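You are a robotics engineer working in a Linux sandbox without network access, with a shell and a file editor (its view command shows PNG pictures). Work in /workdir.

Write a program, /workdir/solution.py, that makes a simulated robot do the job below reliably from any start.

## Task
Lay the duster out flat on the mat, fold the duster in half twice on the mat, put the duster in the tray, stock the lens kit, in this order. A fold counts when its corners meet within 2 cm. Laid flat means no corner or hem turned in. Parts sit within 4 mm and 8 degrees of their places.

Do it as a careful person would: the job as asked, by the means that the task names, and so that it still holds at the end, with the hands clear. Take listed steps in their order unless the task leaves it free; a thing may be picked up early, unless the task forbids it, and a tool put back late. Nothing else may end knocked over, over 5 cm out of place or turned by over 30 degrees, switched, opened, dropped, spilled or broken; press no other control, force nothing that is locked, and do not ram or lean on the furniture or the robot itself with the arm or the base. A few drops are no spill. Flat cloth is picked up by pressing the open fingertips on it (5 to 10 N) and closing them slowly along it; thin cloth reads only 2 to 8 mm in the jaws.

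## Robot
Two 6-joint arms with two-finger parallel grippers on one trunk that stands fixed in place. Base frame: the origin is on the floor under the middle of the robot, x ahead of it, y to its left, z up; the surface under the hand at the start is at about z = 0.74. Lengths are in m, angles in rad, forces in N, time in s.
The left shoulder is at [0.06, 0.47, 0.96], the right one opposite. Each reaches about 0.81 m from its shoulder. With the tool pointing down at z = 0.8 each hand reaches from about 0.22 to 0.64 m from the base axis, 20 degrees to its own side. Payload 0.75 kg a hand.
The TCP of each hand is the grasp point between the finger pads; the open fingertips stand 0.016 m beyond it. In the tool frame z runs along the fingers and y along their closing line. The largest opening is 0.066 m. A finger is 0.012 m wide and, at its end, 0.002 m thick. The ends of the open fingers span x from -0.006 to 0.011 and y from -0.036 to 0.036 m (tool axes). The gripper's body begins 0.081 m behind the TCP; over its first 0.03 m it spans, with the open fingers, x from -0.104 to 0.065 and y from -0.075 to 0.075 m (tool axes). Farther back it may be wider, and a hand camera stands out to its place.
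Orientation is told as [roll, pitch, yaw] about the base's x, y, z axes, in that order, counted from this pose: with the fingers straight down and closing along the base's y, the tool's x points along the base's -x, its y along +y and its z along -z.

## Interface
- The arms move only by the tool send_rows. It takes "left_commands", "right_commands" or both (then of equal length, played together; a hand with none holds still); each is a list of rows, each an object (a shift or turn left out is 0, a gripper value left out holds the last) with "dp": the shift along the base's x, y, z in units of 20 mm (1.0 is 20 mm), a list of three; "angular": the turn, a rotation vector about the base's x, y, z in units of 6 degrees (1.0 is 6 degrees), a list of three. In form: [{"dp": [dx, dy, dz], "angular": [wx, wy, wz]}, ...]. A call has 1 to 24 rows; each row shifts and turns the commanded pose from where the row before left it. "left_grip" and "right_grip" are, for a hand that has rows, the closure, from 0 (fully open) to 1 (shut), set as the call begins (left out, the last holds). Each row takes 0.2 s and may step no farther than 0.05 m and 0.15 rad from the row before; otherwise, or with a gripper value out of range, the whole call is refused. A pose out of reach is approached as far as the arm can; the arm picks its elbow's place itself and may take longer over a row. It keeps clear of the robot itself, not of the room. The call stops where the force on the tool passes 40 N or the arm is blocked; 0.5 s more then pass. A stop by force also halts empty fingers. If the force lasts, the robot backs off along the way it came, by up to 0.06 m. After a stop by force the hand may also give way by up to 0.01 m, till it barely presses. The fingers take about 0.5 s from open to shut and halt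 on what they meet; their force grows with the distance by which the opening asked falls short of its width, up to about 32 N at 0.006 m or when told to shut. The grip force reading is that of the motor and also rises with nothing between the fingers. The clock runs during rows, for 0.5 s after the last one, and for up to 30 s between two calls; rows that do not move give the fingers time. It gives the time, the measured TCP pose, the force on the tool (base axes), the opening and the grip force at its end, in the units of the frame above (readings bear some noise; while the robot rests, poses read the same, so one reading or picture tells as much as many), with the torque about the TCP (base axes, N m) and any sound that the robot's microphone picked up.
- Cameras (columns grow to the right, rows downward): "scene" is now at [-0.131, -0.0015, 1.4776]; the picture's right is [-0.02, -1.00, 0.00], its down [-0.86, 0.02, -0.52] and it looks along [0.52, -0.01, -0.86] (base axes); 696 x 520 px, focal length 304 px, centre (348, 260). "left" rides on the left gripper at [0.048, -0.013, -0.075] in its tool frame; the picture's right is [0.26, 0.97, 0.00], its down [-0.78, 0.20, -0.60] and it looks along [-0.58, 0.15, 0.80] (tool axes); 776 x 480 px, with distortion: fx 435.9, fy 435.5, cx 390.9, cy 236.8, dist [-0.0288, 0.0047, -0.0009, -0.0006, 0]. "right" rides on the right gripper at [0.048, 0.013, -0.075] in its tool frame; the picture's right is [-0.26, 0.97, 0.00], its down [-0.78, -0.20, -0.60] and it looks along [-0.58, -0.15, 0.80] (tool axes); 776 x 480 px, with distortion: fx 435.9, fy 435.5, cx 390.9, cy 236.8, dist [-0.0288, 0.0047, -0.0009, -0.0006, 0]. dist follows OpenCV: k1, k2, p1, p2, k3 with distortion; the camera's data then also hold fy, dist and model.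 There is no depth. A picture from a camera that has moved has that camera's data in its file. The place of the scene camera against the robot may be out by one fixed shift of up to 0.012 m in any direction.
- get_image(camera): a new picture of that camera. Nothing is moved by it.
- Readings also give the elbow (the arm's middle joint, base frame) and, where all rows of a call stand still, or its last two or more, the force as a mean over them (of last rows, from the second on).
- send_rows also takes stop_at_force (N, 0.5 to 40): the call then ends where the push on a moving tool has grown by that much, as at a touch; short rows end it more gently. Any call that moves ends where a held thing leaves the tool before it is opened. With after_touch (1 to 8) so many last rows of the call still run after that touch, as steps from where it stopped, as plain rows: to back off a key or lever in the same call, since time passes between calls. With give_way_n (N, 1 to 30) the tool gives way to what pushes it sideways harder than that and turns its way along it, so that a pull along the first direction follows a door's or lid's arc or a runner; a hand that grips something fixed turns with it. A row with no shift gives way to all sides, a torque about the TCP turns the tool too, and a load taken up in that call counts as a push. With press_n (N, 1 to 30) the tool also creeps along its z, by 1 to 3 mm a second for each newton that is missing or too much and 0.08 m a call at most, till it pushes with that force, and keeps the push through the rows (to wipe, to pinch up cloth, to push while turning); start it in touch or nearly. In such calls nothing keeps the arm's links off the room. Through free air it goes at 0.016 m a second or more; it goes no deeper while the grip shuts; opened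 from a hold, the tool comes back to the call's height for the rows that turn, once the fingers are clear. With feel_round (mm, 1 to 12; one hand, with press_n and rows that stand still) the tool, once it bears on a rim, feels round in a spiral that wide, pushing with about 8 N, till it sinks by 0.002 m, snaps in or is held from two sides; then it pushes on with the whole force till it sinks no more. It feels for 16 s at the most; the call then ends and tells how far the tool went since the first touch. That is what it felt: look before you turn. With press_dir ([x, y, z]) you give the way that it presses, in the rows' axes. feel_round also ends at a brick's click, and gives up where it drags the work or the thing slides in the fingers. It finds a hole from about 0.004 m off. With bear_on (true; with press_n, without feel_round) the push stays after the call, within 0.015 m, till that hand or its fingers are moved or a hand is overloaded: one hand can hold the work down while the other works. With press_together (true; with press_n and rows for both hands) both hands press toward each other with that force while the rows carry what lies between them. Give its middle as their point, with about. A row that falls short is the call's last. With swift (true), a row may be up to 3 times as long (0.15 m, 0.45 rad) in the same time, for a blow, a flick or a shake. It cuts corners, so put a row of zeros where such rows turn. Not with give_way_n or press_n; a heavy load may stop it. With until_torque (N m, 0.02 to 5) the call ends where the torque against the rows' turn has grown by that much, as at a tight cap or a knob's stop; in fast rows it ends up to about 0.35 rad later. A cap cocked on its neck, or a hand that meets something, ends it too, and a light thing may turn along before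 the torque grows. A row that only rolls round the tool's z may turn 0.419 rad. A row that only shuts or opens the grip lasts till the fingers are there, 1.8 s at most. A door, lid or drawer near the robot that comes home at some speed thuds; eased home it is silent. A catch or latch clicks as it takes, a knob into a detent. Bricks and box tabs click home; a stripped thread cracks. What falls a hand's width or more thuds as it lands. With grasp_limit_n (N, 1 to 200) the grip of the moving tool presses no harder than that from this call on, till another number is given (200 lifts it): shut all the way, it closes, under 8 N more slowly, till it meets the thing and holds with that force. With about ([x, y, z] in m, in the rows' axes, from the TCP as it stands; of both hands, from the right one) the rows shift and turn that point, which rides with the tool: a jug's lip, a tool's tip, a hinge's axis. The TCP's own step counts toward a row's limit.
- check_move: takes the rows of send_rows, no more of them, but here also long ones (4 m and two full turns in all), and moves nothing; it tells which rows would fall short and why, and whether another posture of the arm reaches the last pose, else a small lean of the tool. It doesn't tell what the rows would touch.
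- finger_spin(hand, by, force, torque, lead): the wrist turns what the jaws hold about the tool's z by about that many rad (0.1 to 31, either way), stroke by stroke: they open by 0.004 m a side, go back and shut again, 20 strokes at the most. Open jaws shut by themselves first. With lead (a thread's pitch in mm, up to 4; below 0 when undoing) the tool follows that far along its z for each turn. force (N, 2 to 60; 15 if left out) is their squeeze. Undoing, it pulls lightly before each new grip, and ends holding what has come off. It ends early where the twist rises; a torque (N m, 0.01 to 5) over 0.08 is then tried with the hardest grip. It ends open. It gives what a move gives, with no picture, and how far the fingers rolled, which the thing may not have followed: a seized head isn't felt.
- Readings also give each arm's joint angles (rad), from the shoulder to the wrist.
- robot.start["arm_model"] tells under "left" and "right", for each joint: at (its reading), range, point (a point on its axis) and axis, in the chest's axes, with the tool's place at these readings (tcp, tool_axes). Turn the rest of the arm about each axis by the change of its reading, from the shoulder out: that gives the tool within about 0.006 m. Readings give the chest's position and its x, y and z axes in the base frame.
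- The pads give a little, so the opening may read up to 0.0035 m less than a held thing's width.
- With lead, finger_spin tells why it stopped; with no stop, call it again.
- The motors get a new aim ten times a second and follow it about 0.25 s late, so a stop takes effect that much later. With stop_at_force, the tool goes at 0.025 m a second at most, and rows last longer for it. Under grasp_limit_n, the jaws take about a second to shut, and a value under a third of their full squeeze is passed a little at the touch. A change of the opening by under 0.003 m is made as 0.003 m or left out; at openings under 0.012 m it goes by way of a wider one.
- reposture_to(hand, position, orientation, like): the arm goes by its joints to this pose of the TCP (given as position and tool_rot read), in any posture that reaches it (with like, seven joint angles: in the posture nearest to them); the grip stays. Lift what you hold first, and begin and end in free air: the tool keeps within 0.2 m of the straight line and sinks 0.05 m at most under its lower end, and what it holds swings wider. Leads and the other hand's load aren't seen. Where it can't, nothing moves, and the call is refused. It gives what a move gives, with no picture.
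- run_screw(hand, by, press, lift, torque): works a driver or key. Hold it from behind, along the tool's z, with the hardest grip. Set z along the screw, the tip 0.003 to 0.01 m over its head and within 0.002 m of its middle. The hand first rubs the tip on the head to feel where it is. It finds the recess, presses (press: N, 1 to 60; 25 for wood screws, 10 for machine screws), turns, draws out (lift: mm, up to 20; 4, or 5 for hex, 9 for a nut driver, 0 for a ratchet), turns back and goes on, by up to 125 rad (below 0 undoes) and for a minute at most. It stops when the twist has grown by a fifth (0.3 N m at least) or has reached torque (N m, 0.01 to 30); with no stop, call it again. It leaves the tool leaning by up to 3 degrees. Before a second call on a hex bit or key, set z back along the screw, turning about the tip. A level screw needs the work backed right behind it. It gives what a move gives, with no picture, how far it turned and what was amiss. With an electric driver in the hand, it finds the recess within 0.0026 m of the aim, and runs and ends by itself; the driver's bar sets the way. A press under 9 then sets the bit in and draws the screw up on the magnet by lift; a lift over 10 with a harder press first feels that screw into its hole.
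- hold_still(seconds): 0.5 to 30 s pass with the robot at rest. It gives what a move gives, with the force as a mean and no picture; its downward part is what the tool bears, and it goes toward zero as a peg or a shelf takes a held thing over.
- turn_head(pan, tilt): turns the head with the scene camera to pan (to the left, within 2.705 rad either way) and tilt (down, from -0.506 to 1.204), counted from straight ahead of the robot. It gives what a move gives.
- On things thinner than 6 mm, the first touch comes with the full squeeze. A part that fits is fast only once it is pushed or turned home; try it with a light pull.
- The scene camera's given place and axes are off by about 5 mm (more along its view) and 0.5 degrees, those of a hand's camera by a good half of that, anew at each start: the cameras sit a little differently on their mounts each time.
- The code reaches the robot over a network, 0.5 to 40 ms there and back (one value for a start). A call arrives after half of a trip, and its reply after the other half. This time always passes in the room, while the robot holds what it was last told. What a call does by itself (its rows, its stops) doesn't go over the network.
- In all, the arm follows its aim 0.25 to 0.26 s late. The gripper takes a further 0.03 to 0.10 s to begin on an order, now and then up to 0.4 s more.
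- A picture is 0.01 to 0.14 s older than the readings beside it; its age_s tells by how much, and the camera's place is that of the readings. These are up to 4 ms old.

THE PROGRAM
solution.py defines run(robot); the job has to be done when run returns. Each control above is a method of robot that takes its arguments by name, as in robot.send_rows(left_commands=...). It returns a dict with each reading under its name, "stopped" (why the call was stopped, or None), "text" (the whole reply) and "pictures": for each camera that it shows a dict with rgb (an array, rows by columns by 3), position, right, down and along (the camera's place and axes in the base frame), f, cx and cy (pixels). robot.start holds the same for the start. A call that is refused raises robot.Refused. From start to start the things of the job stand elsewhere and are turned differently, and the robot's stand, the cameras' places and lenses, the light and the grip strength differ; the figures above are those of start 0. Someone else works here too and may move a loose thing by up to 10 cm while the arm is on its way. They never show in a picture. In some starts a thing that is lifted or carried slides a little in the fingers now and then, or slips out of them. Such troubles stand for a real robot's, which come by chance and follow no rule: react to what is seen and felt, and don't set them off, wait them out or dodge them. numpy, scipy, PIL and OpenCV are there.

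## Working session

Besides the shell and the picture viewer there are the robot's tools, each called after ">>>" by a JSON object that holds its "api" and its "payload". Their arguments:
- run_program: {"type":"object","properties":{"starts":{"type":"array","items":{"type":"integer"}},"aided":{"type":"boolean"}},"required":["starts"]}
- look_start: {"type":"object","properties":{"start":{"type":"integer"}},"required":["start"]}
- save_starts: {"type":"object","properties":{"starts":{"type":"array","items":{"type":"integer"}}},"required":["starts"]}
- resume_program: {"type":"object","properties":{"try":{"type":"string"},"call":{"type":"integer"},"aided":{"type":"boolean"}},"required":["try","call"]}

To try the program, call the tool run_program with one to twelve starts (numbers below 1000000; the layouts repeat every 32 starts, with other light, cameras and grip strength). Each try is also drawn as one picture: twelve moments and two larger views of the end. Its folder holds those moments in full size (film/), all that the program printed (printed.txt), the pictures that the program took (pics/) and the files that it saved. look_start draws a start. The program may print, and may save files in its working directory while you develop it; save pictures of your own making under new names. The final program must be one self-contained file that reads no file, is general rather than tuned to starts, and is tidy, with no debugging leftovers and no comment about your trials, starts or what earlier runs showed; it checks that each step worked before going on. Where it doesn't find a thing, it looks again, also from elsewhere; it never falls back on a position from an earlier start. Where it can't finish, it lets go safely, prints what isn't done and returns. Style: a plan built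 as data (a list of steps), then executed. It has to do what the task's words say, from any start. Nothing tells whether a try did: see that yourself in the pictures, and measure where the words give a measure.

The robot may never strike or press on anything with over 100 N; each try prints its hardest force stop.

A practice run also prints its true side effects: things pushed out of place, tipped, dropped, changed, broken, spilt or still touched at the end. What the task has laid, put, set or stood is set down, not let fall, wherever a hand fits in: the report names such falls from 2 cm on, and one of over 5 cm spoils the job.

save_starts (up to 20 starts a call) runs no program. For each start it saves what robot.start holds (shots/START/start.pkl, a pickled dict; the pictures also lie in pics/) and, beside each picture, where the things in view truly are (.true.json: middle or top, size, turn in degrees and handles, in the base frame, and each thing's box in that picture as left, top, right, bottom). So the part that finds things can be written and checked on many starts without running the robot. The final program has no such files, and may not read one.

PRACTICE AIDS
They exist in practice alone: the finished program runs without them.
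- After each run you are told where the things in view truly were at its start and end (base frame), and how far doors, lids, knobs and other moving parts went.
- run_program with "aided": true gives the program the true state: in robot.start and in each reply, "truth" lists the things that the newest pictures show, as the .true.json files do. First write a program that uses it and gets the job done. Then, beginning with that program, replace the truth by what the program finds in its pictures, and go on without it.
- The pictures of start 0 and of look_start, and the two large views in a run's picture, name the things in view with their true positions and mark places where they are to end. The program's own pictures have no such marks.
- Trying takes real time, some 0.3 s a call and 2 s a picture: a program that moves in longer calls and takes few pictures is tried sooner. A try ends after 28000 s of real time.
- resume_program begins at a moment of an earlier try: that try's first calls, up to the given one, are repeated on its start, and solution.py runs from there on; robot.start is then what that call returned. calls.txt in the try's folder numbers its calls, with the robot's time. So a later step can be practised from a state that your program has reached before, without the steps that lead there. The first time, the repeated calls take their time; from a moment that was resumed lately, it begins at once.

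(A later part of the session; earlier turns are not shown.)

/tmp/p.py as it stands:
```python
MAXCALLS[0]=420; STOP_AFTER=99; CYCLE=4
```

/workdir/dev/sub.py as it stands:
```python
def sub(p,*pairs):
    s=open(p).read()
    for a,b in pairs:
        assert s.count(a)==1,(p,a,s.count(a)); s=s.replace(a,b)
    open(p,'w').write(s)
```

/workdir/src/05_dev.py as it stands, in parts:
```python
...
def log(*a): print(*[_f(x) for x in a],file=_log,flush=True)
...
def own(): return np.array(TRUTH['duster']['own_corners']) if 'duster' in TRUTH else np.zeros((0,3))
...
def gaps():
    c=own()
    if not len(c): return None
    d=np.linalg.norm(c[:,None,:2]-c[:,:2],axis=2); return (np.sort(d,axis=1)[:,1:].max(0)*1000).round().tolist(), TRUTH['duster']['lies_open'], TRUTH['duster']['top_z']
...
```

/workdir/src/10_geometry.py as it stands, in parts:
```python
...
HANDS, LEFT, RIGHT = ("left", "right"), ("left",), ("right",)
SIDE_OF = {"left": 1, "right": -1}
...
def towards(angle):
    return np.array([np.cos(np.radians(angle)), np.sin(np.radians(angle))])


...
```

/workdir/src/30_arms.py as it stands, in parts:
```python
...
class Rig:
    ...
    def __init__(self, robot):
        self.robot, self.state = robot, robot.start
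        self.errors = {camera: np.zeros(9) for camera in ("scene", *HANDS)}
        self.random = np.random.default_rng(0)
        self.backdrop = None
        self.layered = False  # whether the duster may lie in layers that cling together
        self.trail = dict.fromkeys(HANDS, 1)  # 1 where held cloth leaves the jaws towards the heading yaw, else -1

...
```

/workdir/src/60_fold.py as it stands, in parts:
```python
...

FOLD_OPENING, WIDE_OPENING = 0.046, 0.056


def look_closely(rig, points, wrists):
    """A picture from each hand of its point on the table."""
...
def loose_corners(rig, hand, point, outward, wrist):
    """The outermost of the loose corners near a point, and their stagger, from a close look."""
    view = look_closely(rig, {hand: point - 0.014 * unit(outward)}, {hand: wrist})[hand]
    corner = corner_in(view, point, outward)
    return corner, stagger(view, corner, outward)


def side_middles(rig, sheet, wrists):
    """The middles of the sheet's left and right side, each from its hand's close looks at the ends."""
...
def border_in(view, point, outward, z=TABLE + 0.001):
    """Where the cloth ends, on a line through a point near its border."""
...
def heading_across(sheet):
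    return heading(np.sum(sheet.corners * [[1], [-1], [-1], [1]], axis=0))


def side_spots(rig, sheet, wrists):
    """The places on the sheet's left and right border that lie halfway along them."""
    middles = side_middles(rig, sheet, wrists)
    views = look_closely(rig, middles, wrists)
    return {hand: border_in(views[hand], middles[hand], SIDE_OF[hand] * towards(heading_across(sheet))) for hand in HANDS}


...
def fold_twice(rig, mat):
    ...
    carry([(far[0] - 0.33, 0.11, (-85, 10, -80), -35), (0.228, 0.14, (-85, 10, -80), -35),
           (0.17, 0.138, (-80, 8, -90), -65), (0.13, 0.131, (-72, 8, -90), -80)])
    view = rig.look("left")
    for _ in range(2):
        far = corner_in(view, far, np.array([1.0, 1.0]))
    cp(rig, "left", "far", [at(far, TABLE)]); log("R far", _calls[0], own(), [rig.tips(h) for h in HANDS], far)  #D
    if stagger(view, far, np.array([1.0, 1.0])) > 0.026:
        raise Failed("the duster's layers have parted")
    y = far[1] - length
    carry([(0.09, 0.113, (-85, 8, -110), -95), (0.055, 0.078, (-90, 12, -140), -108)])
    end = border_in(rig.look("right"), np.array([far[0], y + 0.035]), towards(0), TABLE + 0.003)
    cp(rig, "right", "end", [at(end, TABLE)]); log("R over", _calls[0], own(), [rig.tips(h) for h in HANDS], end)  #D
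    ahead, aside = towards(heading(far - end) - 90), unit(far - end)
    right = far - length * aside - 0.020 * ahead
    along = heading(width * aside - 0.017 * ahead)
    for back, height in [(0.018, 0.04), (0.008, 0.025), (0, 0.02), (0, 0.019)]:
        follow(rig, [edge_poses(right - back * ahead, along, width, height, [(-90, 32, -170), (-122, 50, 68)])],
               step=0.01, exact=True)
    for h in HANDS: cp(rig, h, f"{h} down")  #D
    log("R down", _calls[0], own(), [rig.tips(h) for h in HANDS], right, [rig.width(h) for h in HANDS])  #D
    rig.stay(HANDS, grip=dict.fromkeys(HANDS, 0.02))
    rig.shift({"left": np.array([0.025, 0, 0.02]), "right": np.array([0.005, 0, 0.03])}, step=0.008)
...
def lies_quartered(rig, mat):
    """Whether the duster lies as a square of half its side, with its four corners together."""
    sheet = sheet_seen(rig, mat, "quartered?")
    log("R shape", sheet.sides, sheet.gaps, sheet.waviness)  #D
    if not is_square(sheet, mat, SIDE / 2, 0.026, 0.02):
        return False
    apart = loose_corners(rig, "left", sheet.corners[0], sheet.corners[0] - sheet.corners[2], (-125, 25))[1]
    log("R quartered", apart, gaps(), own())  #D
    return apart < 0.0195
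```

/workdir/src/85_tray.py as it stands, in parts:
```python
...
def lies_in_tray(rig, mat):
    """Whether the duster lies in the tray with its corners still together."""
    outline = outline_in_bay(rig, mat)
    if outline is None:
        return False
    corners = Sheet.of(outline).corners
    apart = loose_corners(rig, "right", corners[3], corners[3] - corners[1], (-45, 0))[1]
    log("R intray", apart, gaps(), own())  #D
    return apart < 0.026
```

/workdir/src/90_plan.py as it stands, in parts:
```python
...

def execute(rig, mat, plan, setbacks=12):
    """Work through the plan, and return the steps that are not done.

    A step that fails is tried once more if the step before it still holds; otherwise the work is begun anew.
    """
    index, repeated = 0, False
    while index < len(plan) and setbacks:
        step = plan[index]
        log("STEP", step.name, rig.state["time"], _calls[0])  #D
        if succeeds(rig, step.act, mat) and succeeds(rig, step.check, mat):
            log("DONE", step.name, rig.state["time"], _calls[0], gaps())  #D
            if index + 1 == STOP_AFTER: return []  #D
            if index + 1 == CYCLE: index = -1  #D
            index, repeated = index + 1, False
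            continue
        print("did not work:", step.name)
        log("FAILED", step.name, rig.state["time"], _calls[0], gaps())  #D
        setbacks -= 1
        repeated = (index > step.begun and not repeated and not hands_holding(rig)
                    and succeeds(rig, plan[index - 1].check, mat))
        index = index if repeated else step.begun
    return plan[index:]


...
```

View /workdir/pics/a.png

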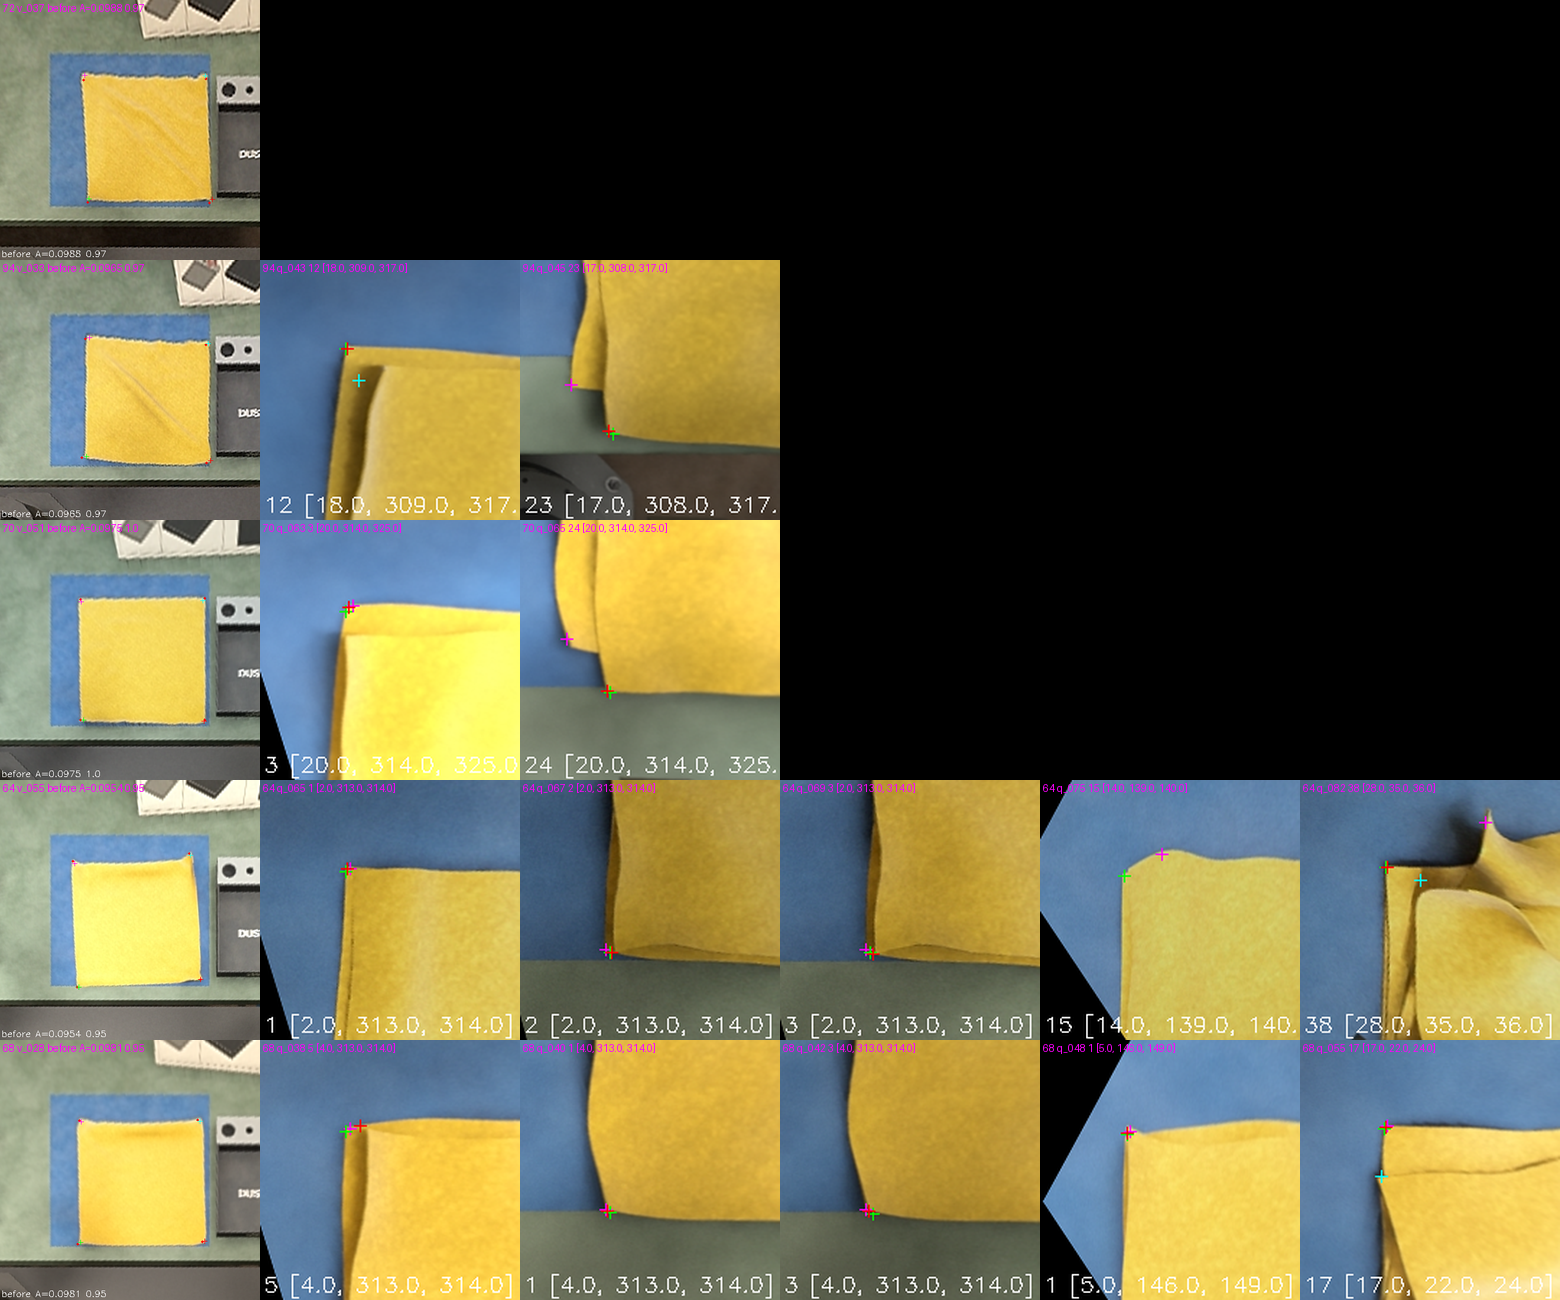

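```bash
cd /workdir && cat > dev/f8.py <<'E'
import re,sys,glob,ast,numpy as np
for run in sys.argv[1:]:
  for f in sorted(glob.glob(f'runs/{run}_start*/log.txt')):
    for l in open(f):
        if l.startswith('SHEET before'): sc=np.array(ast.literal_eval(re.findall(r'\[\[.*?\]\]',l)[0]))
        if l.startswith('R flat'): tr=np.array(ast.literal_eval(l[7:])); tr=tr[np.argsort(tr[:,1])]
        if l.startswith('WRIST'): w=l.split('] ')[1]+l.split('] ')[2][:0]
        if l.startswith('SLACK'):
            b=ast.literal_eval(l[l.index('{'):])
            print(f[5:17],'R: hand-scene %.0f hand-true %.0f | L: hand-scene %.0f hand-true %.0f | x err R %.0f L %.0f'%((b['right'][1]-sc[1:3,1].mean())*1e3,(b['right'][1]-tr[:2,1].mean())*1e3,(b['left'][1]-sc[[0,3],1].mean())*1e3,(b['left'][1]-tr[2:,1].mean())*1e3,(b['right'][0]-tr[:2,0].mean())*1e3,(b['left'][0]-tr[2:,0].mean())*1e3),l.split()[1:3],w)
E
python3 dev/f8.py 125 126
```

```text
Traceback (most recent call last):
  File "/workdir/dev/f8.py", line 7, in <module>
    if l.startswith('WRIST'): w=l.split('] ')[1]+l.split('] ')[2][:0]
                                                 ~~~~~~~~~~~~~^^^
IndexError: list index out of range
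```

```bash
cd /workdir && sed -i "s/w=l.split('] ')\[1\]+l.split('] ')\[2\]\[:0\]/w=l[20:].strip()/" dev/f8.py && python3 dev/f8.py 125 126
```

```text
125_start41/ R: hand-scene 1 hand-true 1 | L: hand-scene -1 hand-true 3 | x err R 0 L -1 ['0.0', '0.3148'] ] 89.0763 [7.7897, 89.0763, 11]
125_start52/ R: hand-scene 2 hand-true 1 | L: hand-scene 0 hand-true 3 | x err R 2 L 2 ['0.0', '0.3125'] 88.7792 [7.7205, 88.7792, 14]
125_start54/ R: hand-scene 4 hand-true 4 | L: hand-scene -1 hand-true 3 | x err R 9 L 7 ['0.0', '0.3128'] 90.0465 [7.9517, 90.0465, 14]
125_start55/ R: hand-scene 1 hand-true 7 | L: hand-scene 1 hand-true 9 | x err R 1 L 1 ['0.0', '0.3132'] 89.5793 [7.2507, 89.5793, 11]
125_start56/ R: hand-scene -1 hand-true -12 | L: hand-scene 0 hand-true 2 | x err R 3 L 4 ['0.0', '0.3163'] ] 90.1269 [7.954, 90.1269, 11]
125_start57/ R: hand-scene 6 hand-true 2 | L: hand-scene -3 hand-true 9 | x err R 13 L 2 ['0.0005', '0.3115'] ] 89.8271 [7.5576, 89.8271, 11]
125_start58/ R: hand-scene 6 hand-true 3 | L: hand-scene 1 hand-true 0 | x err R -3 L -8 ['0.0', '0.313'] 89.6152 [7.9524, 89.6152, 14]
125_start59/ R: hand-scene 4 hand-true 6 | L: hand-scene -1 hand-true -1 | x err R 4 L 1 ['0.0022', '0.3098'] 92.0881 [8.2, 92.0881, 14]
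125_start60/ R: hand-scene 1 hand-true 3 | L: hand-scene 1 hand-true 6 | x err R -1 L 0 ['0.0', '0.3149'] 87.4351 [8.4838, 87.4351, 17]
125_start61/ R: hand-scene -1 hand-true -9 | L: hand-scene 1 hand-true 8 | x err R 1 L 0 ['0.0', '0.3173'] ] 91.1999 [7.6685, 91.1999, 11]
125_start63/ R: hand-scene 3 hand-true -3 | L: hand-scene -3 hand-true -3 | x err R 8 L 4 ['0.0', '0.3123'] ] 90.1681 [8.0026, 90.1681, 11]
126_start64/ R: hand-scene 1 hand-true -6 | L: hand-scene 4 hand-true 4 | x err R 4 L 1 ['0.0', '0.3139'] ] 92.8007 [7.9084, 92.8007, 11] 0.01
126_start65/ R: hand-scene 4 hand-true 2 | L: hand-scene -3 hand-true 1 | x err R -2 L -5 ['0.0014', '0.3106'] 90.9293 [8.9559, 90.9293, 17] 0.01
126_start66/ R: hand-scene 2 hand-true -2 | L: hand-scene 1 hand-true 0 | x err R 0 L 0 ['0.0', '0.3156'] ] 89.4169 [7.8663, 89.4169, 11] 0.01
126_start68/ R: hand-scene 0 hand-true -9 | L: hand-scene -1 hand-true -2 | x err R 3 L 1 ['0.0', '0.3147'] 90.5632 [8.0158, 90.5632, 14] 0.01
126_start69/ R: hand-scene 2 hand-true -2 | L: hand-scene -2 hand-true 1 | x err R -3 L -5 ['0.0', '0.3157'] 90.2297 [8.0439, 90.2297, 14] 0.01
126_start69/ R: hand-scene -0 hand-true -4 | L: hand-scene -1 hand-true 1 | x err R -3 L -4 ['0.0', '0.3178'] 89.7807 [8.872, 89.7807, 17] 0.01
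126_start70/ R: hand-scene 1 hand-true 2 | L: hand-scene -1 hand-true 2 | x err R -2 L -2 ['0.0', '0.3134'] 89.5856 [7.9038, 89.5856, 14] 0.01
126_start71/ R: hand-scene -1 hand-true -3 | L: hand-scene 1 hand-true -1 | x err R 5 L 2 ['0.0', '0.3165'] 90.5517 [7.7221, 90.5517, 11] 0.01
126_start71/ R: hand-scene 1 hand-true 3 | L: hand-scene 2 hand-true 2 | x err R 5 L 3 ['0.0', '0.3137'] ] 90.7853 [7.6695, 90.7853, 11] 0.01
126_start72/ R: hand-scene 24 hand-true 19 | L: hand-scene -1 hand-true 1 | x err R 15 L 10 ['0.012', '0.2903'] 89.3345 [25.2423, 79.3345, 41] 0.01
126_start74/ R: hand-scene 3 hand-true -0 | L: hand-scene 0 hand-true 1 | x err R 9 L 7 ['0.0', '0.3163'] 91.633 [8.1665, 91.633, 14] 0.01
126_start76/ R: hand-scene 4 hand-true -1 | L: hand-scene 0 hand-true 5 | x err R 7 L 4 ['0.0008', '0.3112'] ] 91.987 [7.5507, 91.987, 11] 0.01
126_start76/ R: hand-scene 2 hand-true -1 | L: hand-scene -1 hand-true 4 | x err R 5 L 4 ['0.0', '0.3143'] ] 90.8853 [7.4061, 90.8853, 11] 0.01
126_start77/ R: hand-scene 0 hand-true -0 | L: hand-scene -3 hand-true 3 | x err R 2 L 1 ['0.0', '0.315'] 88.9496 [7.756, 88.9496, 14] 0.01
126_start94/ R: hand-scene 20 hand-true 11 | L: hand-scene 0 hand-true -4 | x err R 4 L 5 ['0.012', '0.2936'] 87.053 [14.4285, 87.053, 38] 0.01
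```

```bash
cd /workdir && cp -r src /tmp/src_bak_m && python3 - <<'E'
exec(open('dev/sub.py').read())
sub('src/60_fold.py',
('FOLD_OPENING, WIDE_OPENING = 0.046, 0.056\n','FOLD_OPENING, WIDE_OPENING = 0.046, 0.056\nSKEW = 0.003\n'),
('''    """The places on the sheet's left and right border that lie halfway along them."""
    middles = side_middles(rig, sheet, wrists)
    views = look_closely(rig, middles, wrists)
    return {hand: border_in(views[hand], middles[hand], SIDE_OF[hand] * towards(heading_across(sheet))) for hand in HANDS}
''','''    """The places on the sheet's left and right border at which the crease is to end.

    Its slight skew sets the upper layer back by some of what it gains on the inside of the second fold.
    """
    across, behind = towards(heading_across(sheet)), towards(heading_across(sheet) + 90)
    ends = {hand: middle + SIDE_OF[hand] * SKEW * behind for hand, middle in side_middles(rig, sheet, wrists).items()}
    views = look_closely(rig, ends, wrists)
    spots = {hand: border_in(views[hand], ends[hand], SIDE_OF[hand] * across) for hand in HANDS}
    # A raised border seems to lie farther in to a hand that sees it aslant.
    spots["right"] -= max(0, (spots["right"] - sheet.corners[1:3].mean(0)) @ across - 0.006) * across
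    return spots
'''),
('''    y = far[1] - length
''','''    rig.covered, y = far, far[1] - length
'''),
('right = far - length * aside - 0.020 * ahead','right = far - length * aside - 0.0235 * ahead'),
('''    apart = loose_corners(rig, "left", sheet.corners[0], sheet.corners[0] - sheet.corners[2], (-125, 25))[1]
    log("R quartered", apart, gaps(), own())  #D
    return apart < 0.0195''','''    corner, apart = loose_corners(rig, "left", sheet.corners[0], sheet.corners[0] - sheet.corners[2], (-125, 25))
    overlap = norm(np.maximum(corner - rig.covered, 0))
    log("R quartered", apart, overlap, gaps(), own())  #D
    return apart < 0.0195 and overlap < 0.016'''))
sub('src/30_arms.py',('''        self.trail = dict''','''        self.covered = None  # where the corners lie that the second fold has covered
        self.trail = dict'''))
sub('src/85_tray.py',('return apart < 0.026','return apart < 0.021'))
sub('src/90_plan.py',
('def execute(rig, mat, plan, setbacks=12):','def execute(rig, mat, plan, setbacks=24, patience=1750):'),
('''    A step that fails is tried once more if the step before it still holds; otherwise the work is begun anew.
''','''    A step that fails is tried once more if the step before it still holds; otherwise the work is begun anew,
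    up to so many setbacks or seconds.
'''),
('''    while index < len(plan) and setbacks:
''','''    while index < len(plan):
'''),
('''        setbacks -= 1
''','''        setbacks -= 1
        if not setbacks or step.begun == 0 and rig.state["time"] > patience:
            break
'''))
E
echo "MAXCALLS[0]=500; STOP_AFTER=99; CYCLE=99" > /tmp/p.py; ./build.sh /tmp/p.py
```

```text
built
```

>>> {"api": "run_program", "payload": {"starts": [104,96,97,98,99,100,101,105,108,109,110,112], "aided": true}}

```text
start 104: the program ran to its end; ended at 689 s after 499 calls; force stops 0; side effects: none; picture: runs/127_start104/film.png
truly, at the start (base frame, m): duster middle [0.472, 0.224, 0.763], its own corners [[0.415, 0.292, 0.741], [0.485, 0.228, 0.746], [0.571, 0.125, 0.741], [0.444, 0.181, 0.741]], 19% lying open; mat top [0.513, 0.239, 0.741], turned -90.0 degrees; tray top [0.453, -0.086, 0.744], turned -90.0 degrees; lens spray bottle middle [0.515, -0.266, 0.788], turned -111.0 degrees; lens brush middle [0.654, -0.163, 0.79], turned -60.0 degrees; air blower middle [0.416, -0.238, 0.79], turned 22.0 degrees; swab tube middle [0.533, -0.32, 0.78], turned -174.0 degrees; tray middle [0.485, -0.086, 0.752], turned -90.0 degrees
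truly, at the end (base frame, m): duster middle [0.457, -0.103, 0.748], its own corners [[0.383, -0.026, 0.745], [0.384, -0.025, 0.745], [0.386, -0.033, 0.752], [0.392, -0.028, 0.755]], 24% lying open; mat top [0.513, 0.239, 0.741], turned -90.0 degrees; tray top [0.452, -0.095, 0.744], turned -89.0 degrees; lens spray bottle middle [0.591, -0.011, 0.792], turned -166.0 degrees; lens brush middle [0.592, -0.062, 0.794], turned -51.0 degrees; air blower middle [0.593, -0.117, 0.794], turned 23.0 degrees; swab tube middle [0.533, -0.32, 0.78], turned -177.0 degrees; tray middle [0.484, -0.094, 0.752], turned -89.0 degrees; thumb nut middle [0.398, 0.584, 0.747], turned -90.0 degrees; thumb nut middle [0.473, 0.584, 0.747], turned -90.0 degrees; thumb nut middle [0.433, 0.649, 0.747], turned -90.0 degrees; screw terminal middle [0.373, 0.734, 0.756], turned -90.0 degrees
EXC

start 96: the program ran to its end; ended at 839 s after 499 calls; force stops 1, the hardest at 43 N; side effects: lens cloth on the floor; picture: runs/127_start96/film.png
truly, at the start (base frame, m): duster middle [0.465, 0.035, 0.756], its own corners [[0.46, 0.122, 0.741], [0.512, 0.048, 0.754], [0.449, -0.105, 0.743], [0.418, 0.025, 0.745]], 19% lying open; mat top [0.463, 0.089, 0.741], turned -90.0 degrees; tray top [0.403, -0.236, 0.744], turned -90.0 degrees; lens spray bottle middle [0.498, -0.416, 0.788], turned -163.0 degrees; lens brush middle [0.546, -0.381, 0.79], turned -57.0 degrees; air blower middle [0.737, -0.421, 0.79], turned 53.0 degrees; swab tube middle [0.309, -0.417, 0.78], turned 154.0 degrees; tray middle [0.435, -0.236, 0.752], turned -90.0 degrees
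truly, at the end (base frame, m): duster middle [0.176, -0.277, 0.011], its own corners [[0.038, -0.388, 0.001], [0.186, -0.398, 0.001], [0.344, -0.189, 0.001], [0.152, -0.321, 0.005]], 38% lying open; tray top [0.396, -0.223, 0.744], turned -92.0 degrees; lens spray bottle middle [0.498, -0.416, 0.788], turned -163.0 degrees; lens brush middle [0.546, -0.381, 0.79], turned -57.0 degrees; air blower middle [0.737, -0.421, 0.79], turned 53.0 degrees; swab tube middle [0.309, -0.417, 0.78], turned 154.0 degrees; tray middle [0.428, -0.224, 0.752], turned -92.0 degrees; thumb nut middle [0.423, 0.434, 0.747], turned -90.0 degrees; thumb nut middle [0.348, 0.434, 0.747], turned -90.0 degrees; clamp bar middle [0.538, 0.439, 0.744], turned 0.0 degrees; thumb nut middle [0.383, 0.499, 0.747], turned -90.0 degrees
the duster is not in sight
did not work: lay the duster out flat
the duster is not in sight
did not work: lay the duster out flat
the duster is not in sight
did not work: lay the duster out flat
the duster is not in sight
did not work: lay the duster out flat
the duster is not in sight
did not work: lay the duster out flat
the duster is not in sight
did not work: lay the duster out flat
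the duster is not in sight
did not work: lay the duster out flat
the duster is not in sight
did not work: lay the duster out flat
the duster is not in sight
did not work: lay the duster out flat
the duster is not in sight
did not work: lay the duster out flat
the duster is not in sight
did not work: lay the duster out flat
the duster is not in sight
did not work: lay the duster out flat
the duster is not in sight
did not work: lay the duster out flat
the duster is not in sight
did not work: lay the duster out flat
the duster is not in sight
did not work: lay the duster out flat
the duster is not in sight
did not work: lay the duster out flat
the duster is not in sight
did not work: lay the duster out flat
the duster is not in sight
did not work: lay the duster out flat
the duster is not in sight
did not work: lay the duster out flat
the duster is not in sight
did not work: lay the duster out flat
the duster is not in sight
did not work: lay the duster out flat
the duster is not in sight
did not work: lay the duster out flat
the duster is not in sight
did not work: lay the duster out flat
EXC

start 97: the program ran to its end; ended at 698 s after 499 calls; force stops 0; side effects: lens cloth is still touched; picture: runs/127_start97/film.png
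truly, at the start (base frame, m): duster middle [0.448, 0.166, 0.763], its own corners [[0.369, 0.222, 0.741], [0.459, 0.183, 0.742], [0.532, 0.06, 0.741], [0.54, 0.192, 0.742]], 20% lying open; tray top [0.403, -0.136, 0.744], turned -90.0 degrees; lens spray bottle middle [0.439, -0.324, 0.788], turned 95.0 degrees; lens brush middle [0.584, -0.277, 0.79], turned -62.0 degrees; air blower middle [0.647, -0.208, 0.79], turned 89.0 degrees; swab tube middle [0.651, -0.292, 0.78], turned 47.0 degrees; tray middle [0.435, -0.136, 0.752], turned -90.0 degrees
truly, at the end (base frame, m): duster middle [0.447, 0.269, 0.849], its own corners [[0.606, 0.267, 0.776], [0.294, 0.283, 0.78], [0.291, 0.275, 0.77], [0.599, 0.259, 0.777]], 8% lying open; lens spray bottle middle [0.439, -0.324, 0.788], turned 95.0 degrees; lens brush middle [0.584, -0.277, 0.79], turned -62.0 degrees; air blower middle [0.647, -0.208, 0.79], turned 89.0 degrees; swab tube middle [0.651, -0.292, 0.78], turned 47.0 degrees; thumb nut middle [0.348, 0.534, 0.747], turned -90.0 degrees; lens wipe carton middle [0.883, 0.299, 0.757], turned -87.0 degrees; clamp bar middle [0.538, 0.539, 0.744], turned 0.0 degrees; thumb nut middle [0.423, 0.534, 0.747], turned -90.0 degrees; ferrule carton middle [0.888, 0.459, 0.777], turned -95.0 degrees; thumb nut middle [0.383, 0.599, 0.747], turned -90.0 degrees; backup battery middle [0.573, 0.644, 0.761], turned -86.0 degrees; leaflet middle [0.804, -0.106, 0.873], turned -84.0 degrees; supply module middle [0.473, 0.644, 0.761], turned -95.0 degrees
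did not work: fold the duster again
EXC

start 98: the program ran to its end; ended at 695 s after 499 calls; force stops 0; side effects: lens cloth is still touched; picture: runs/127_start98/film.png
truly, at the start (base frame, m): duster middle [0.551, 0.108, 0.761], its own corners [[0.515, 0.182, 0.741], [0.577, 0.123, 0.75], [0.607, -0.019, 0.741], [0.642, 0.106, 0.741]], 22% lying open; mat top [0.513, 0.089, 0.741], turned -90.0 degrees; tray top [0.453, -0.236, 0.744], turned -90.0 degrees; lens spray bottle middle [0.444, -0.391, 0.788], turned 132.0 degrees; lens brush middle [0.662, -0.441, 0.79], turned -110.0 degrees; air blower middle [0.713, -0.398, 0.79], turned -99.0 degrees; swab tube middle [0.37, -0.423, 0.78], turned 1.0 degrees; tray middle [0.485, -0.236, 0.752], turned -90.0 degrees
truly, at the end (base frame, m): duster middle [0.397, 0.07, 1.293], its own corners [[0.434, 0.051, 1.1], [0.438, 0.103, 1.324], [0.465, 0.12, 1.252], [0.436, 0.102, 1.324]], 11% lying open; mat top [0.513, 0.089, 0.741], turned -90.0 degrees; tray top [0.453, -0.236, 0.744], turned -90.0 degrees; lens spray bottle middle [0.444, -0.391, 0.788], turned 132.0 degrees; lens brush middle [0.662, -0.441, 0.79], turned -110.0 degrees; air blower middle [0.713, -0.398, 0.79], turned -99.0 degrees; swab tube middle [0.37, -0.423, 0.78], turned 1.0 degrees; tray middle [0.485, -0.236, 0.752], turned -90.0 degrees
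did not work: fold the duster again
did not work: fold the duster once
EXC

start 99: the program ran to its end; ended at 529 s after 396 calls; force stops 0; side effects: none; picture: runs/127_start99/film.png
truly, at the start (base frame, m): duster middle [0.411, 0.043, 0.76], its own corners [[0.383, 0.104, 0.741], [0.418, 0.064, 0.759], [0.461, -0.078, 0.742], [0.361, 0.016, 0.746]], 20% lying open; mat top [0.463, 0.089, 0.741], turned -90.0 degrees; tray top [0.403, -0.236, 0.744], turned -90.0 degrees; lens spray bottle middle [0.622, -0.447, 0.788], turned 27.0 degrees; lens brush middle [0.629, -0.357, 0.79], turned -71.0 degrees; air blower middle [0.317, -0.422, 0.79], turned -60.0 degrees; swab tube middle [0.501, -0.386, 0.78], turned 1.0 degrees; tray middle [0.435, -0.236, 0.752], turned -90.0 degrees
truly, at the end (base frame, m): duster middle [0.413, -0.242, 0.751], its own corners [[0.338, -0.165, 0.745], [0.343, -0.177, 0.759], [0.341, -0.169, 0.748], [0.336, -0.173, 0.749]], 23% lying open; mat top [0.463, 0.089, 0.741], turned -90.0 degrees; tray top [0.405, -0.236, 0.744], turned -90.0 degrees; lens spray bottle middle [0.545, -0.154, 0.792], turned 64.0 degrees; lens brush middle [0.544, -0.205, 0.794], turned -32.0 degrees; air blower middle [0.544, -0.26, 0.794], turned -4.0 degrees; swab tube middle [0.546, -0.317, 0.784], turned 17.0 degrees; thumb nut middle [0.348, 0.434, 0.747], turned -90.0 degrees; screw terminal middle [0.323, 0.584, 0.756], turned -90.0 degrees; thumb nut middle [0.383, 0.499, 0.747], turned -90.0 degrees; screw terminal middle [0.323, 0.616, 0.756], turned -90.0 degrees; thumb nut middle [0.423, 0.434, 0.747], turned -90.0 degrees; supply module middle [0.473, 0.544, 0.761], turned -95.0 degrees; tray middle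 [0.437, -0.236, 0.752], turned -90.0 degrees; clamp bar middle [0.538, 0.439, 0.744], turned 0.0 degrees; backup battery middle [0.573, 0.544, 0.761], turned -86.0 degrees

start 100: the program ran to its end; ended at 678 s after 499 calls; force stops 0; side effects: lens cloth is still touched; picture: runs/127_start100/film.png
truly, at the start (base frame, m): duster middle [0.477, 0.146, 0.76], its own corners [[0.47, 0.228, 0.741], [0.515, 0.163, 0.741], [0.456, 0.003, 0.743], [0.536, 0.152, 0.742]], 21% lying open; mat top [0.463, 0.189, 0.741], turned -90.0 degrees; tray top [0.403, -0.136, 0.744], turned -90.0 degrees; lens spray bottle middle [0.651, -0.227, 0.788], turned -163.0 degrees; lens brush middle [0.651, -0.314, 0.79], turned -60.0 degrees; air blower middle [0.402, -0.309, 0.79], turned -78.0 degrees; swab tube middle [0.541, -0.339, 0.78], turned -107.0 degrees; tray middle [0.435, -0.136, 0.752], turned -90.0 degrees
truly, at the end (base frame, m): duster middle [0.44, 0.166, 0.752], its own corners [[0.28, 0.236, 0.749], [0.575, 0.219, 0.742], [0.594, 0.231, 0.741], [0.278, 0.23, 0.748]], 43% lying open; mat top [0.463, 0.189, 0.741], turned -90.0 degrees; tray top [0.403, -0.136, 0.744], turned -90.0 degrees; lens spray bottle middle [0.651, -0.227, 0.788], turned -163.0 degrees; lens brush middle [0.651, -0.314, 0.79], turned -60.0 degrees; air blower middle [0.402, -0.309, 0.79], turned -78.0 degrees; swab tube middle [0.541, -0.339, 0.78], turned -107.0 degrees; thumb nut middle [0.348, 0.534, 0.747], turned -90.0 degrees; tray middle [0.435, -0.136, 0.752], turned -90.0 degrees; thumb nut middle [0.383, 0.599, 0.747], turned -90.0 degrees; clamp bar middle [0.538, 0.539, 0.744], turned 0.0 degrees; supply module middle [0.473, 0.644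, 0.761], turned -95.0 degrees
EXC

start 101: the program ran to its end; ended at 687 s after 499 calls; force stops 0; side effects: none; picture: runs/127_start101/film.png
truly, at the start (base frame, m): duster middle [0.408, 0.177, 0.761], its own corners [[0.355, 0.236, 0.741], [0.423, 0.199, 0.752], [0.508, 0.087, 0.741], [0.47, 0.186, 0.748]], 18% lying open; mat top [0.463, 0.189, 0.741], turned -90.0 degrees; tray top [0.403, -0.136, 0.744], turned -90.0 degrees; lens spray bottle middle [0.314, -0.331, 0.788], turned -83.0 degrees; lens brush middle [0.646, -0.291, 0.79], turned -87.0 degrees; air blower middle [0.58, -0.361, 0.79], turned -106.0 degrees; swab tube middle [0.619, -0.131, 0.78], turned -168.0 degrees; tray middle [0.435, -0.136, 0.752], turned -90.0 degrees; thumb nut middle [0.423, 0.534, 0.747], turned -90.0 degrees; thumb nut middle [0.348, 0.534, 0.747], turned -90.0 degrees
truly, at the end (base frame, m): duster middle [0.444, 0.153, 0.742], its own corners [[0.608, 0.004, 0.745], [0.6, 0.308, 0.741], [0.284, 0.306, 0.748], [0.295, -0.007, 0.751]], 97% lying open; mat top [0.463, 0.189, 0.741], turned -90.0 degrees; tray top [0.403, -0.136, 0.744], turned -90.0 degrees; lens spray bottle middle [0.314, -0.331, 0.788], turned -83.0 degrees; lens brush middle [0.646, -0.291, 0.79], turned -87.0 degrees; air blower middle [0.58, -0.361, 0.79], turned -106.0 degrees; swab tube middle [0.619, -0.131, 0.78], turned -168.0 degrees; thumb nut middle [0.348, 0.534, 0.747], turned -90.0 degrees; thumb nut middle [0.423, 0.534, 0.747], turned -90.0 degrees; thumb nut middle [0.383, 0.599, 0.747], turned -90.0 degrees; screw terminal middle [0.323, 0.684, 0.756], turned -90.0 degrees; screw terminal middle [0.323, 0.716, 0.756], turned -90.0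 degrees; supply module middle [0.473, 0.644, 0.761], turned -95.0 degrees; tray middle [0.435, -0.136, 0.752], turned -90.0 degrees; clamp bar middle [0.538, 0.539, 0.744], turned 0.0 degrees
EXC

start 105: the program ran to its end; ended at 642 s after 499 calls; force stops 0; side effects: lens swabs is still touched; lens swabs does not stay where it was left; picture: runs/127_start105/film.png
truly, at the start (base frame, m): duster middle [0.536, 0.074, 0.763], its own corners [[0.495, 0.157, 0.741], [0.557, 0.097, 0.753], [0.559, -0.057, 0.742], [0.603, 0.064, 0.741]], 17% lying open; mat top [0.513, 0.089, 0.741], turned -90.0 degrees; tray top [0.453, -0.236, 0.744], turned -90.0 degrees; lens spray bottle middle [0.34, -0.385, 0.788], turned -128.0 degrees; lens brush middle [0.706, -0.423, 0.79], turned -57.0 degrees; air blower middle [0.59, -0.414, 0.79], turned -75.0 degrees; swab tube middle [0.459, -0.435, 0.78], turned 20.0 degrees; tray middle [0.485, -0.236, 0.752], turned -90.0 degrees
truly, at the end (base frame, m): duster middle [0.451, -0.235, 0.749], its own corners [[0.38, -0.163, 0.752], [0.378, -0.155, 0.748], [0.378, -0.155, 0.749], [0.382, -0.155, 0.75]], 25% lying open; mat top [0.513, 0.089, 0.741], turned -90.0 degrees; tray top [0.445, -0.227, 0.744], turned -94.0 degrees; lens spray bottle middle [0.591, -0.157, 0.792], turned -119.0 degrees; lens brush middle [0.588, -0.208, 0.794], turned -19.0 degrees; air blower middle [0.583, -0.263, 0.794], turned -44.0 degrees; swab tube middle [0.578, -0.318, 0.813], turned 89.0 degrees; tray middle [0.477, -0.229, 0.752], turned -94.0 degrees; leaflet middle [0.847, -0.171, 0.873], turned -94.0 degrees; thumb nut middle [0.398, 0.434, 0.747], turned -90.0 degrees; screw terminal middle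 [0.373, 0.584, 0.756], turned -90.0 degrees; thumb nut middle [0.433, 0.499, 0.747], turned -90.0 degrees; screw terminal middle [0.373, 0.616, 0.756], turned -90.0 degrees; thumb nut middle [0.473, 0.434, 0.747], turned -90.0 degrees; supply module middle [0.523, 0.544, 0.761], turned -95.0 degrees
EXC

start 108: the program ran to its end; ended at 661 s after 499 calls; force stops 0; side effects: lens cloth is still touched; picture: runs/127_start108/film.png
truly, at the start (base frame, m): duster middle [0.391, 0.083, 0.762], its own corners [[0.373, 0.176, 0.741], [0.422, 0.103, 0.742], [0.36, -0.069, 0.741], [0.452, 0.092, 0.741]], 22% lying open; mat top [0.463, 0.139, 0.741], turned -90.0 degrees; tray top [0.403, -0.186, 0.744], turned -90.0 degrees; lens spray bottle middle [0.618, -0.238, 0.788], turned -127.0 degrees; lens brush middle [0.716, -0.338, 0.79], turned -85.0 degrees; air blower middle [0.48, -0.356, 0.79], turned 139.0 degrees; swab tube middle [0.376, -0.4, 0.78], turned -12.0 degrees; tray middle [0.435, -0.186, 0.752], turned -90.0 degrees
truly, at the end (base frame, m): duster middle [0.375, 0.048, 1.317], its own corners [[0.391, 0.061, 1.248], [0.408, 0.046, 1.387], [0.416, 0.066, 1.197], [0.356, 0.036, 1.169]], 13% lying open; mat top [0.463, 0.139, 0.741], turned -90.0 degrees; tray top [0.403, -0.186, 0.744], turned -90.0 degrees; lens spray bottle middle [0.618, -0.238, 0.788], turned -127.0 degrees; air blower middle [0.48, -0.356, 0.79], turned 139.0 degrees; swab tube middle [0.376, -0.4, 0.78], turned -12.0 degrees; tray middle [0.435, -0.186, 0.752], turned -90.0 degrees
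did not work: fold the duster again
EXC

start 109: the program ran to its end; ended at 653 s after 499 calls; force stops 0; side effects: lens cloth is still touched; picture: runs/127_start109/film.png
truly, at the start (base frame, m): duster middle [0.402, 0.169, 0.76], its own corners [[0.359, 0.245, 0.741], [0.426, 0.196, 0.742], [0.459, 0.042, 0.741], [0.376, 0.139, 0.764]], 18% lying open; mat top [0.463, 0.189, 0.741], turned -90.0 degrees; tray top [0.403, -0.136, 0.744], turned -90.0 degrees; lens spray bottle middle [0.366, -0.346, 0.788], turned -76.0 degrees; lens brush middle [0.664, -0.28, 0.79], turned -52.0 degrees; air blower middle [0.678, -0.135, 0.79], turned 143.0 degrees; swab tube middle [0.306, -0.292, 0.78], turned 82.0 degrees; tray middle [0.435, -0.136, 0.752], turned -90.0 degrees; thumb nut middle [0.423, 0.534, 0.747], turned -90.0 degrees; thumb nut middle [0.348, 0.534, 0.747], turned -90.0 degrees
truly, at the end (base frame, m): duster middle [0.411, 0.078, 1.273], its own corners [[0.45, 0.108, 1.187], [0.403, 0.119, 1.318], [0.386, 0.067, 1.177], [0.375, 0.091, 1.098]], 14% lying open; mat top [0.463, 0.189, 0.741], turned -90.0 degrees; tray top [0.403, -0.136, 0.744], turned -90.0 degrees; lens spray bottle middle [0.366, -0.346, 0.788], turned -76.0 degrees; lens brush middle [0.664, -0.28, 0.79], turned -52.0 degrees; air blower middle [0.678, -0.135, 0.79], turned 143.0 degrees; swab tube middle [0.306, -0.292, 0.78], turned 82.0 degrees; tray middle [0.435, -0.136, 0.752], turned -90.0 degrees
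did not work: fold the duster again
did not work: fold the duster again
EXC

start 110: the program ran to its end; ended at 699 s after 499 calls; force stops 0; side effects: none; picture: runs/127_start110/film.png
truly, at the start (base frame, m): duster middle [0.509, 0.165, 0.761], its own corners [[0.508, 0.244, 0.741], [0.549, 0.175, 0.741], [0.508, 0.023, 0.741], [0.456, 0.162, 0.742]], 20% lying open; mat top [0.463, 0.189, 0.741], turned -90.0 degrees; tray top [0.403, -0.136, 0.744], turned -90.0 degrees; lens spray bottle middle [0.441, -0.347, 0.788], turned 104.0 degrees; lens brush middle [0.614, -0.277, 0.79], turned -124.0 degrees; air blower middle [0.531, -0.345, 0.79], turned -158.0 degrees; swab tube middle [0.404, -0.297, 0.78], turned -96.0 degrees; tray middle [0.435, -0.136, 0.752], turned -90.0 degrees
truly, at the end (base frame, m): duster middle [0.292, 0.162, 0.719], its own corners [[0.222, 0.045, 0.595], [0.224, 0.32, 0.66], [0.458, 0.285, 0.741], [0.362, 0.005, 0.753]], 57% lying open; mat top [0.463, 0.189, 0.741], turned -90.0 degrees; tray top [0.403, -0.136, 0.744], turned -90.0 degrees; lens spray bottle middle [0.441, -0.347, 0.788], turned 104.0 degrees; lens brush middle [0.614, -0.277, 0.79], turned -124.0 degrees; air blower middle [0.531, -0.345, 0.79], turned -158.0 degrees; swab tube middle [0.404, -0.297, 0.78], turned -96.0 degrees; thumb nut middle [0.348, 0.534, 0.747], turned -90.0 degrees; thumb nut middle [0.423, 0.534, 0.747], turned -90.0 degrees; thumb nut middle [0.383, 0.599, 0.747], turned -90.0 degrees; screw terminal middle [0.323, 0.684, 0.756], turned -90.0 degrees; screw terminal middle [0.323, 0.716, 0.756], turned -90.0 degrees; supply module middle [0.473, 0.644, 0.761], turned -95.0 degrees; tray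 middle [0.435, -0.136, 0.752], turned -90.0 degrees; clamp bar middle [0.538, 0.539, 0.744], turned 0.0 degrees
EXC

start 112: the program ran to its end; ended at 680 s after 499 calls; force stops 0; side effects: none; picture: runs/127_start112/film.png
truly, at the start (base frame, m): duster middle [0.459, 0.112, 0.759], its own corners [[0.406, 0.169, 0.741], [0.479, 0.109, 0.742], [0.548, 0.006, 0.741], [0.521, 0.143, 0.743]], 20% lying open; mat top [0.463, 0.089, 0.741], turned -90.0 degrees; tray top [0.403, -0.236, 0.744], turned -90.0 degrees; lens spray bottle middle [0.389, -0.39, 0.788], turned 125.0 degrees; lens brush middle [0.6, -0.418, 0.79], turned -67.0 degrees; air blower middle [0.483, -0.431, 0.79], turned -109.0 degrees; swab tube middle [0.645, -0.372, 0.78], turned -143.0 degrees; tray middle [0.435, -0.236, 0.752], turned -90.0 degrees
truly, at the end (base frame, m): duster middle [0.315, 0.096, 0.729], its own corners [[0.476, 0.237, 0.741], [0.213, 0.24, 0.676], [0.221, -0.026, 0.628], [0.431, -0.073, 0.741]], 72% lying open; mat top [0.463, 0.089, 0.741], turned -90.0 degrees; tray top [0.403, -0.236, 0.744], turned -90.0 degrees; lens spray bottle middle [0.389, -0.39, 0.788], turned 125.0 degrees; lens brush middle [0.6, -0.418, 0.79], turned -67.0 degrees; air blower middle [0.483, -0.431, 0.79], turned -109.0 degrees; swab tube middle [0.645, -0.372, 0.78], turned -143.0 degrees; thumb nut middle [0.348, 0.434, 0.747], turned -90.0 degrees; screw terminal middle [0.323, 0.584, 0.756], turned -90.0 degrees; thumb nut middle [0.383, 0.499, 0.747], turned -90.0 degrees; thumb nut middle [0.423, 0.434, 0.747], turned -90.0 degrees; screw terminal middle [0.323, 0.616, 0.756], turned -90.0 degrees; supply module middle [0.473, 0.544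, 0.761], turned -95.0 degrees; tray middle [0.435, -0.236, 0.752], turned -90.0 degrees; clamp bar middle [0.538, 0.439, 0.744], turned 0.0 degrees; backup battery middle [0.573, 0.544, 0.761], turned -86.0 degrees
the duster's layers have parted
did not work: fold the duster again
EXC
```

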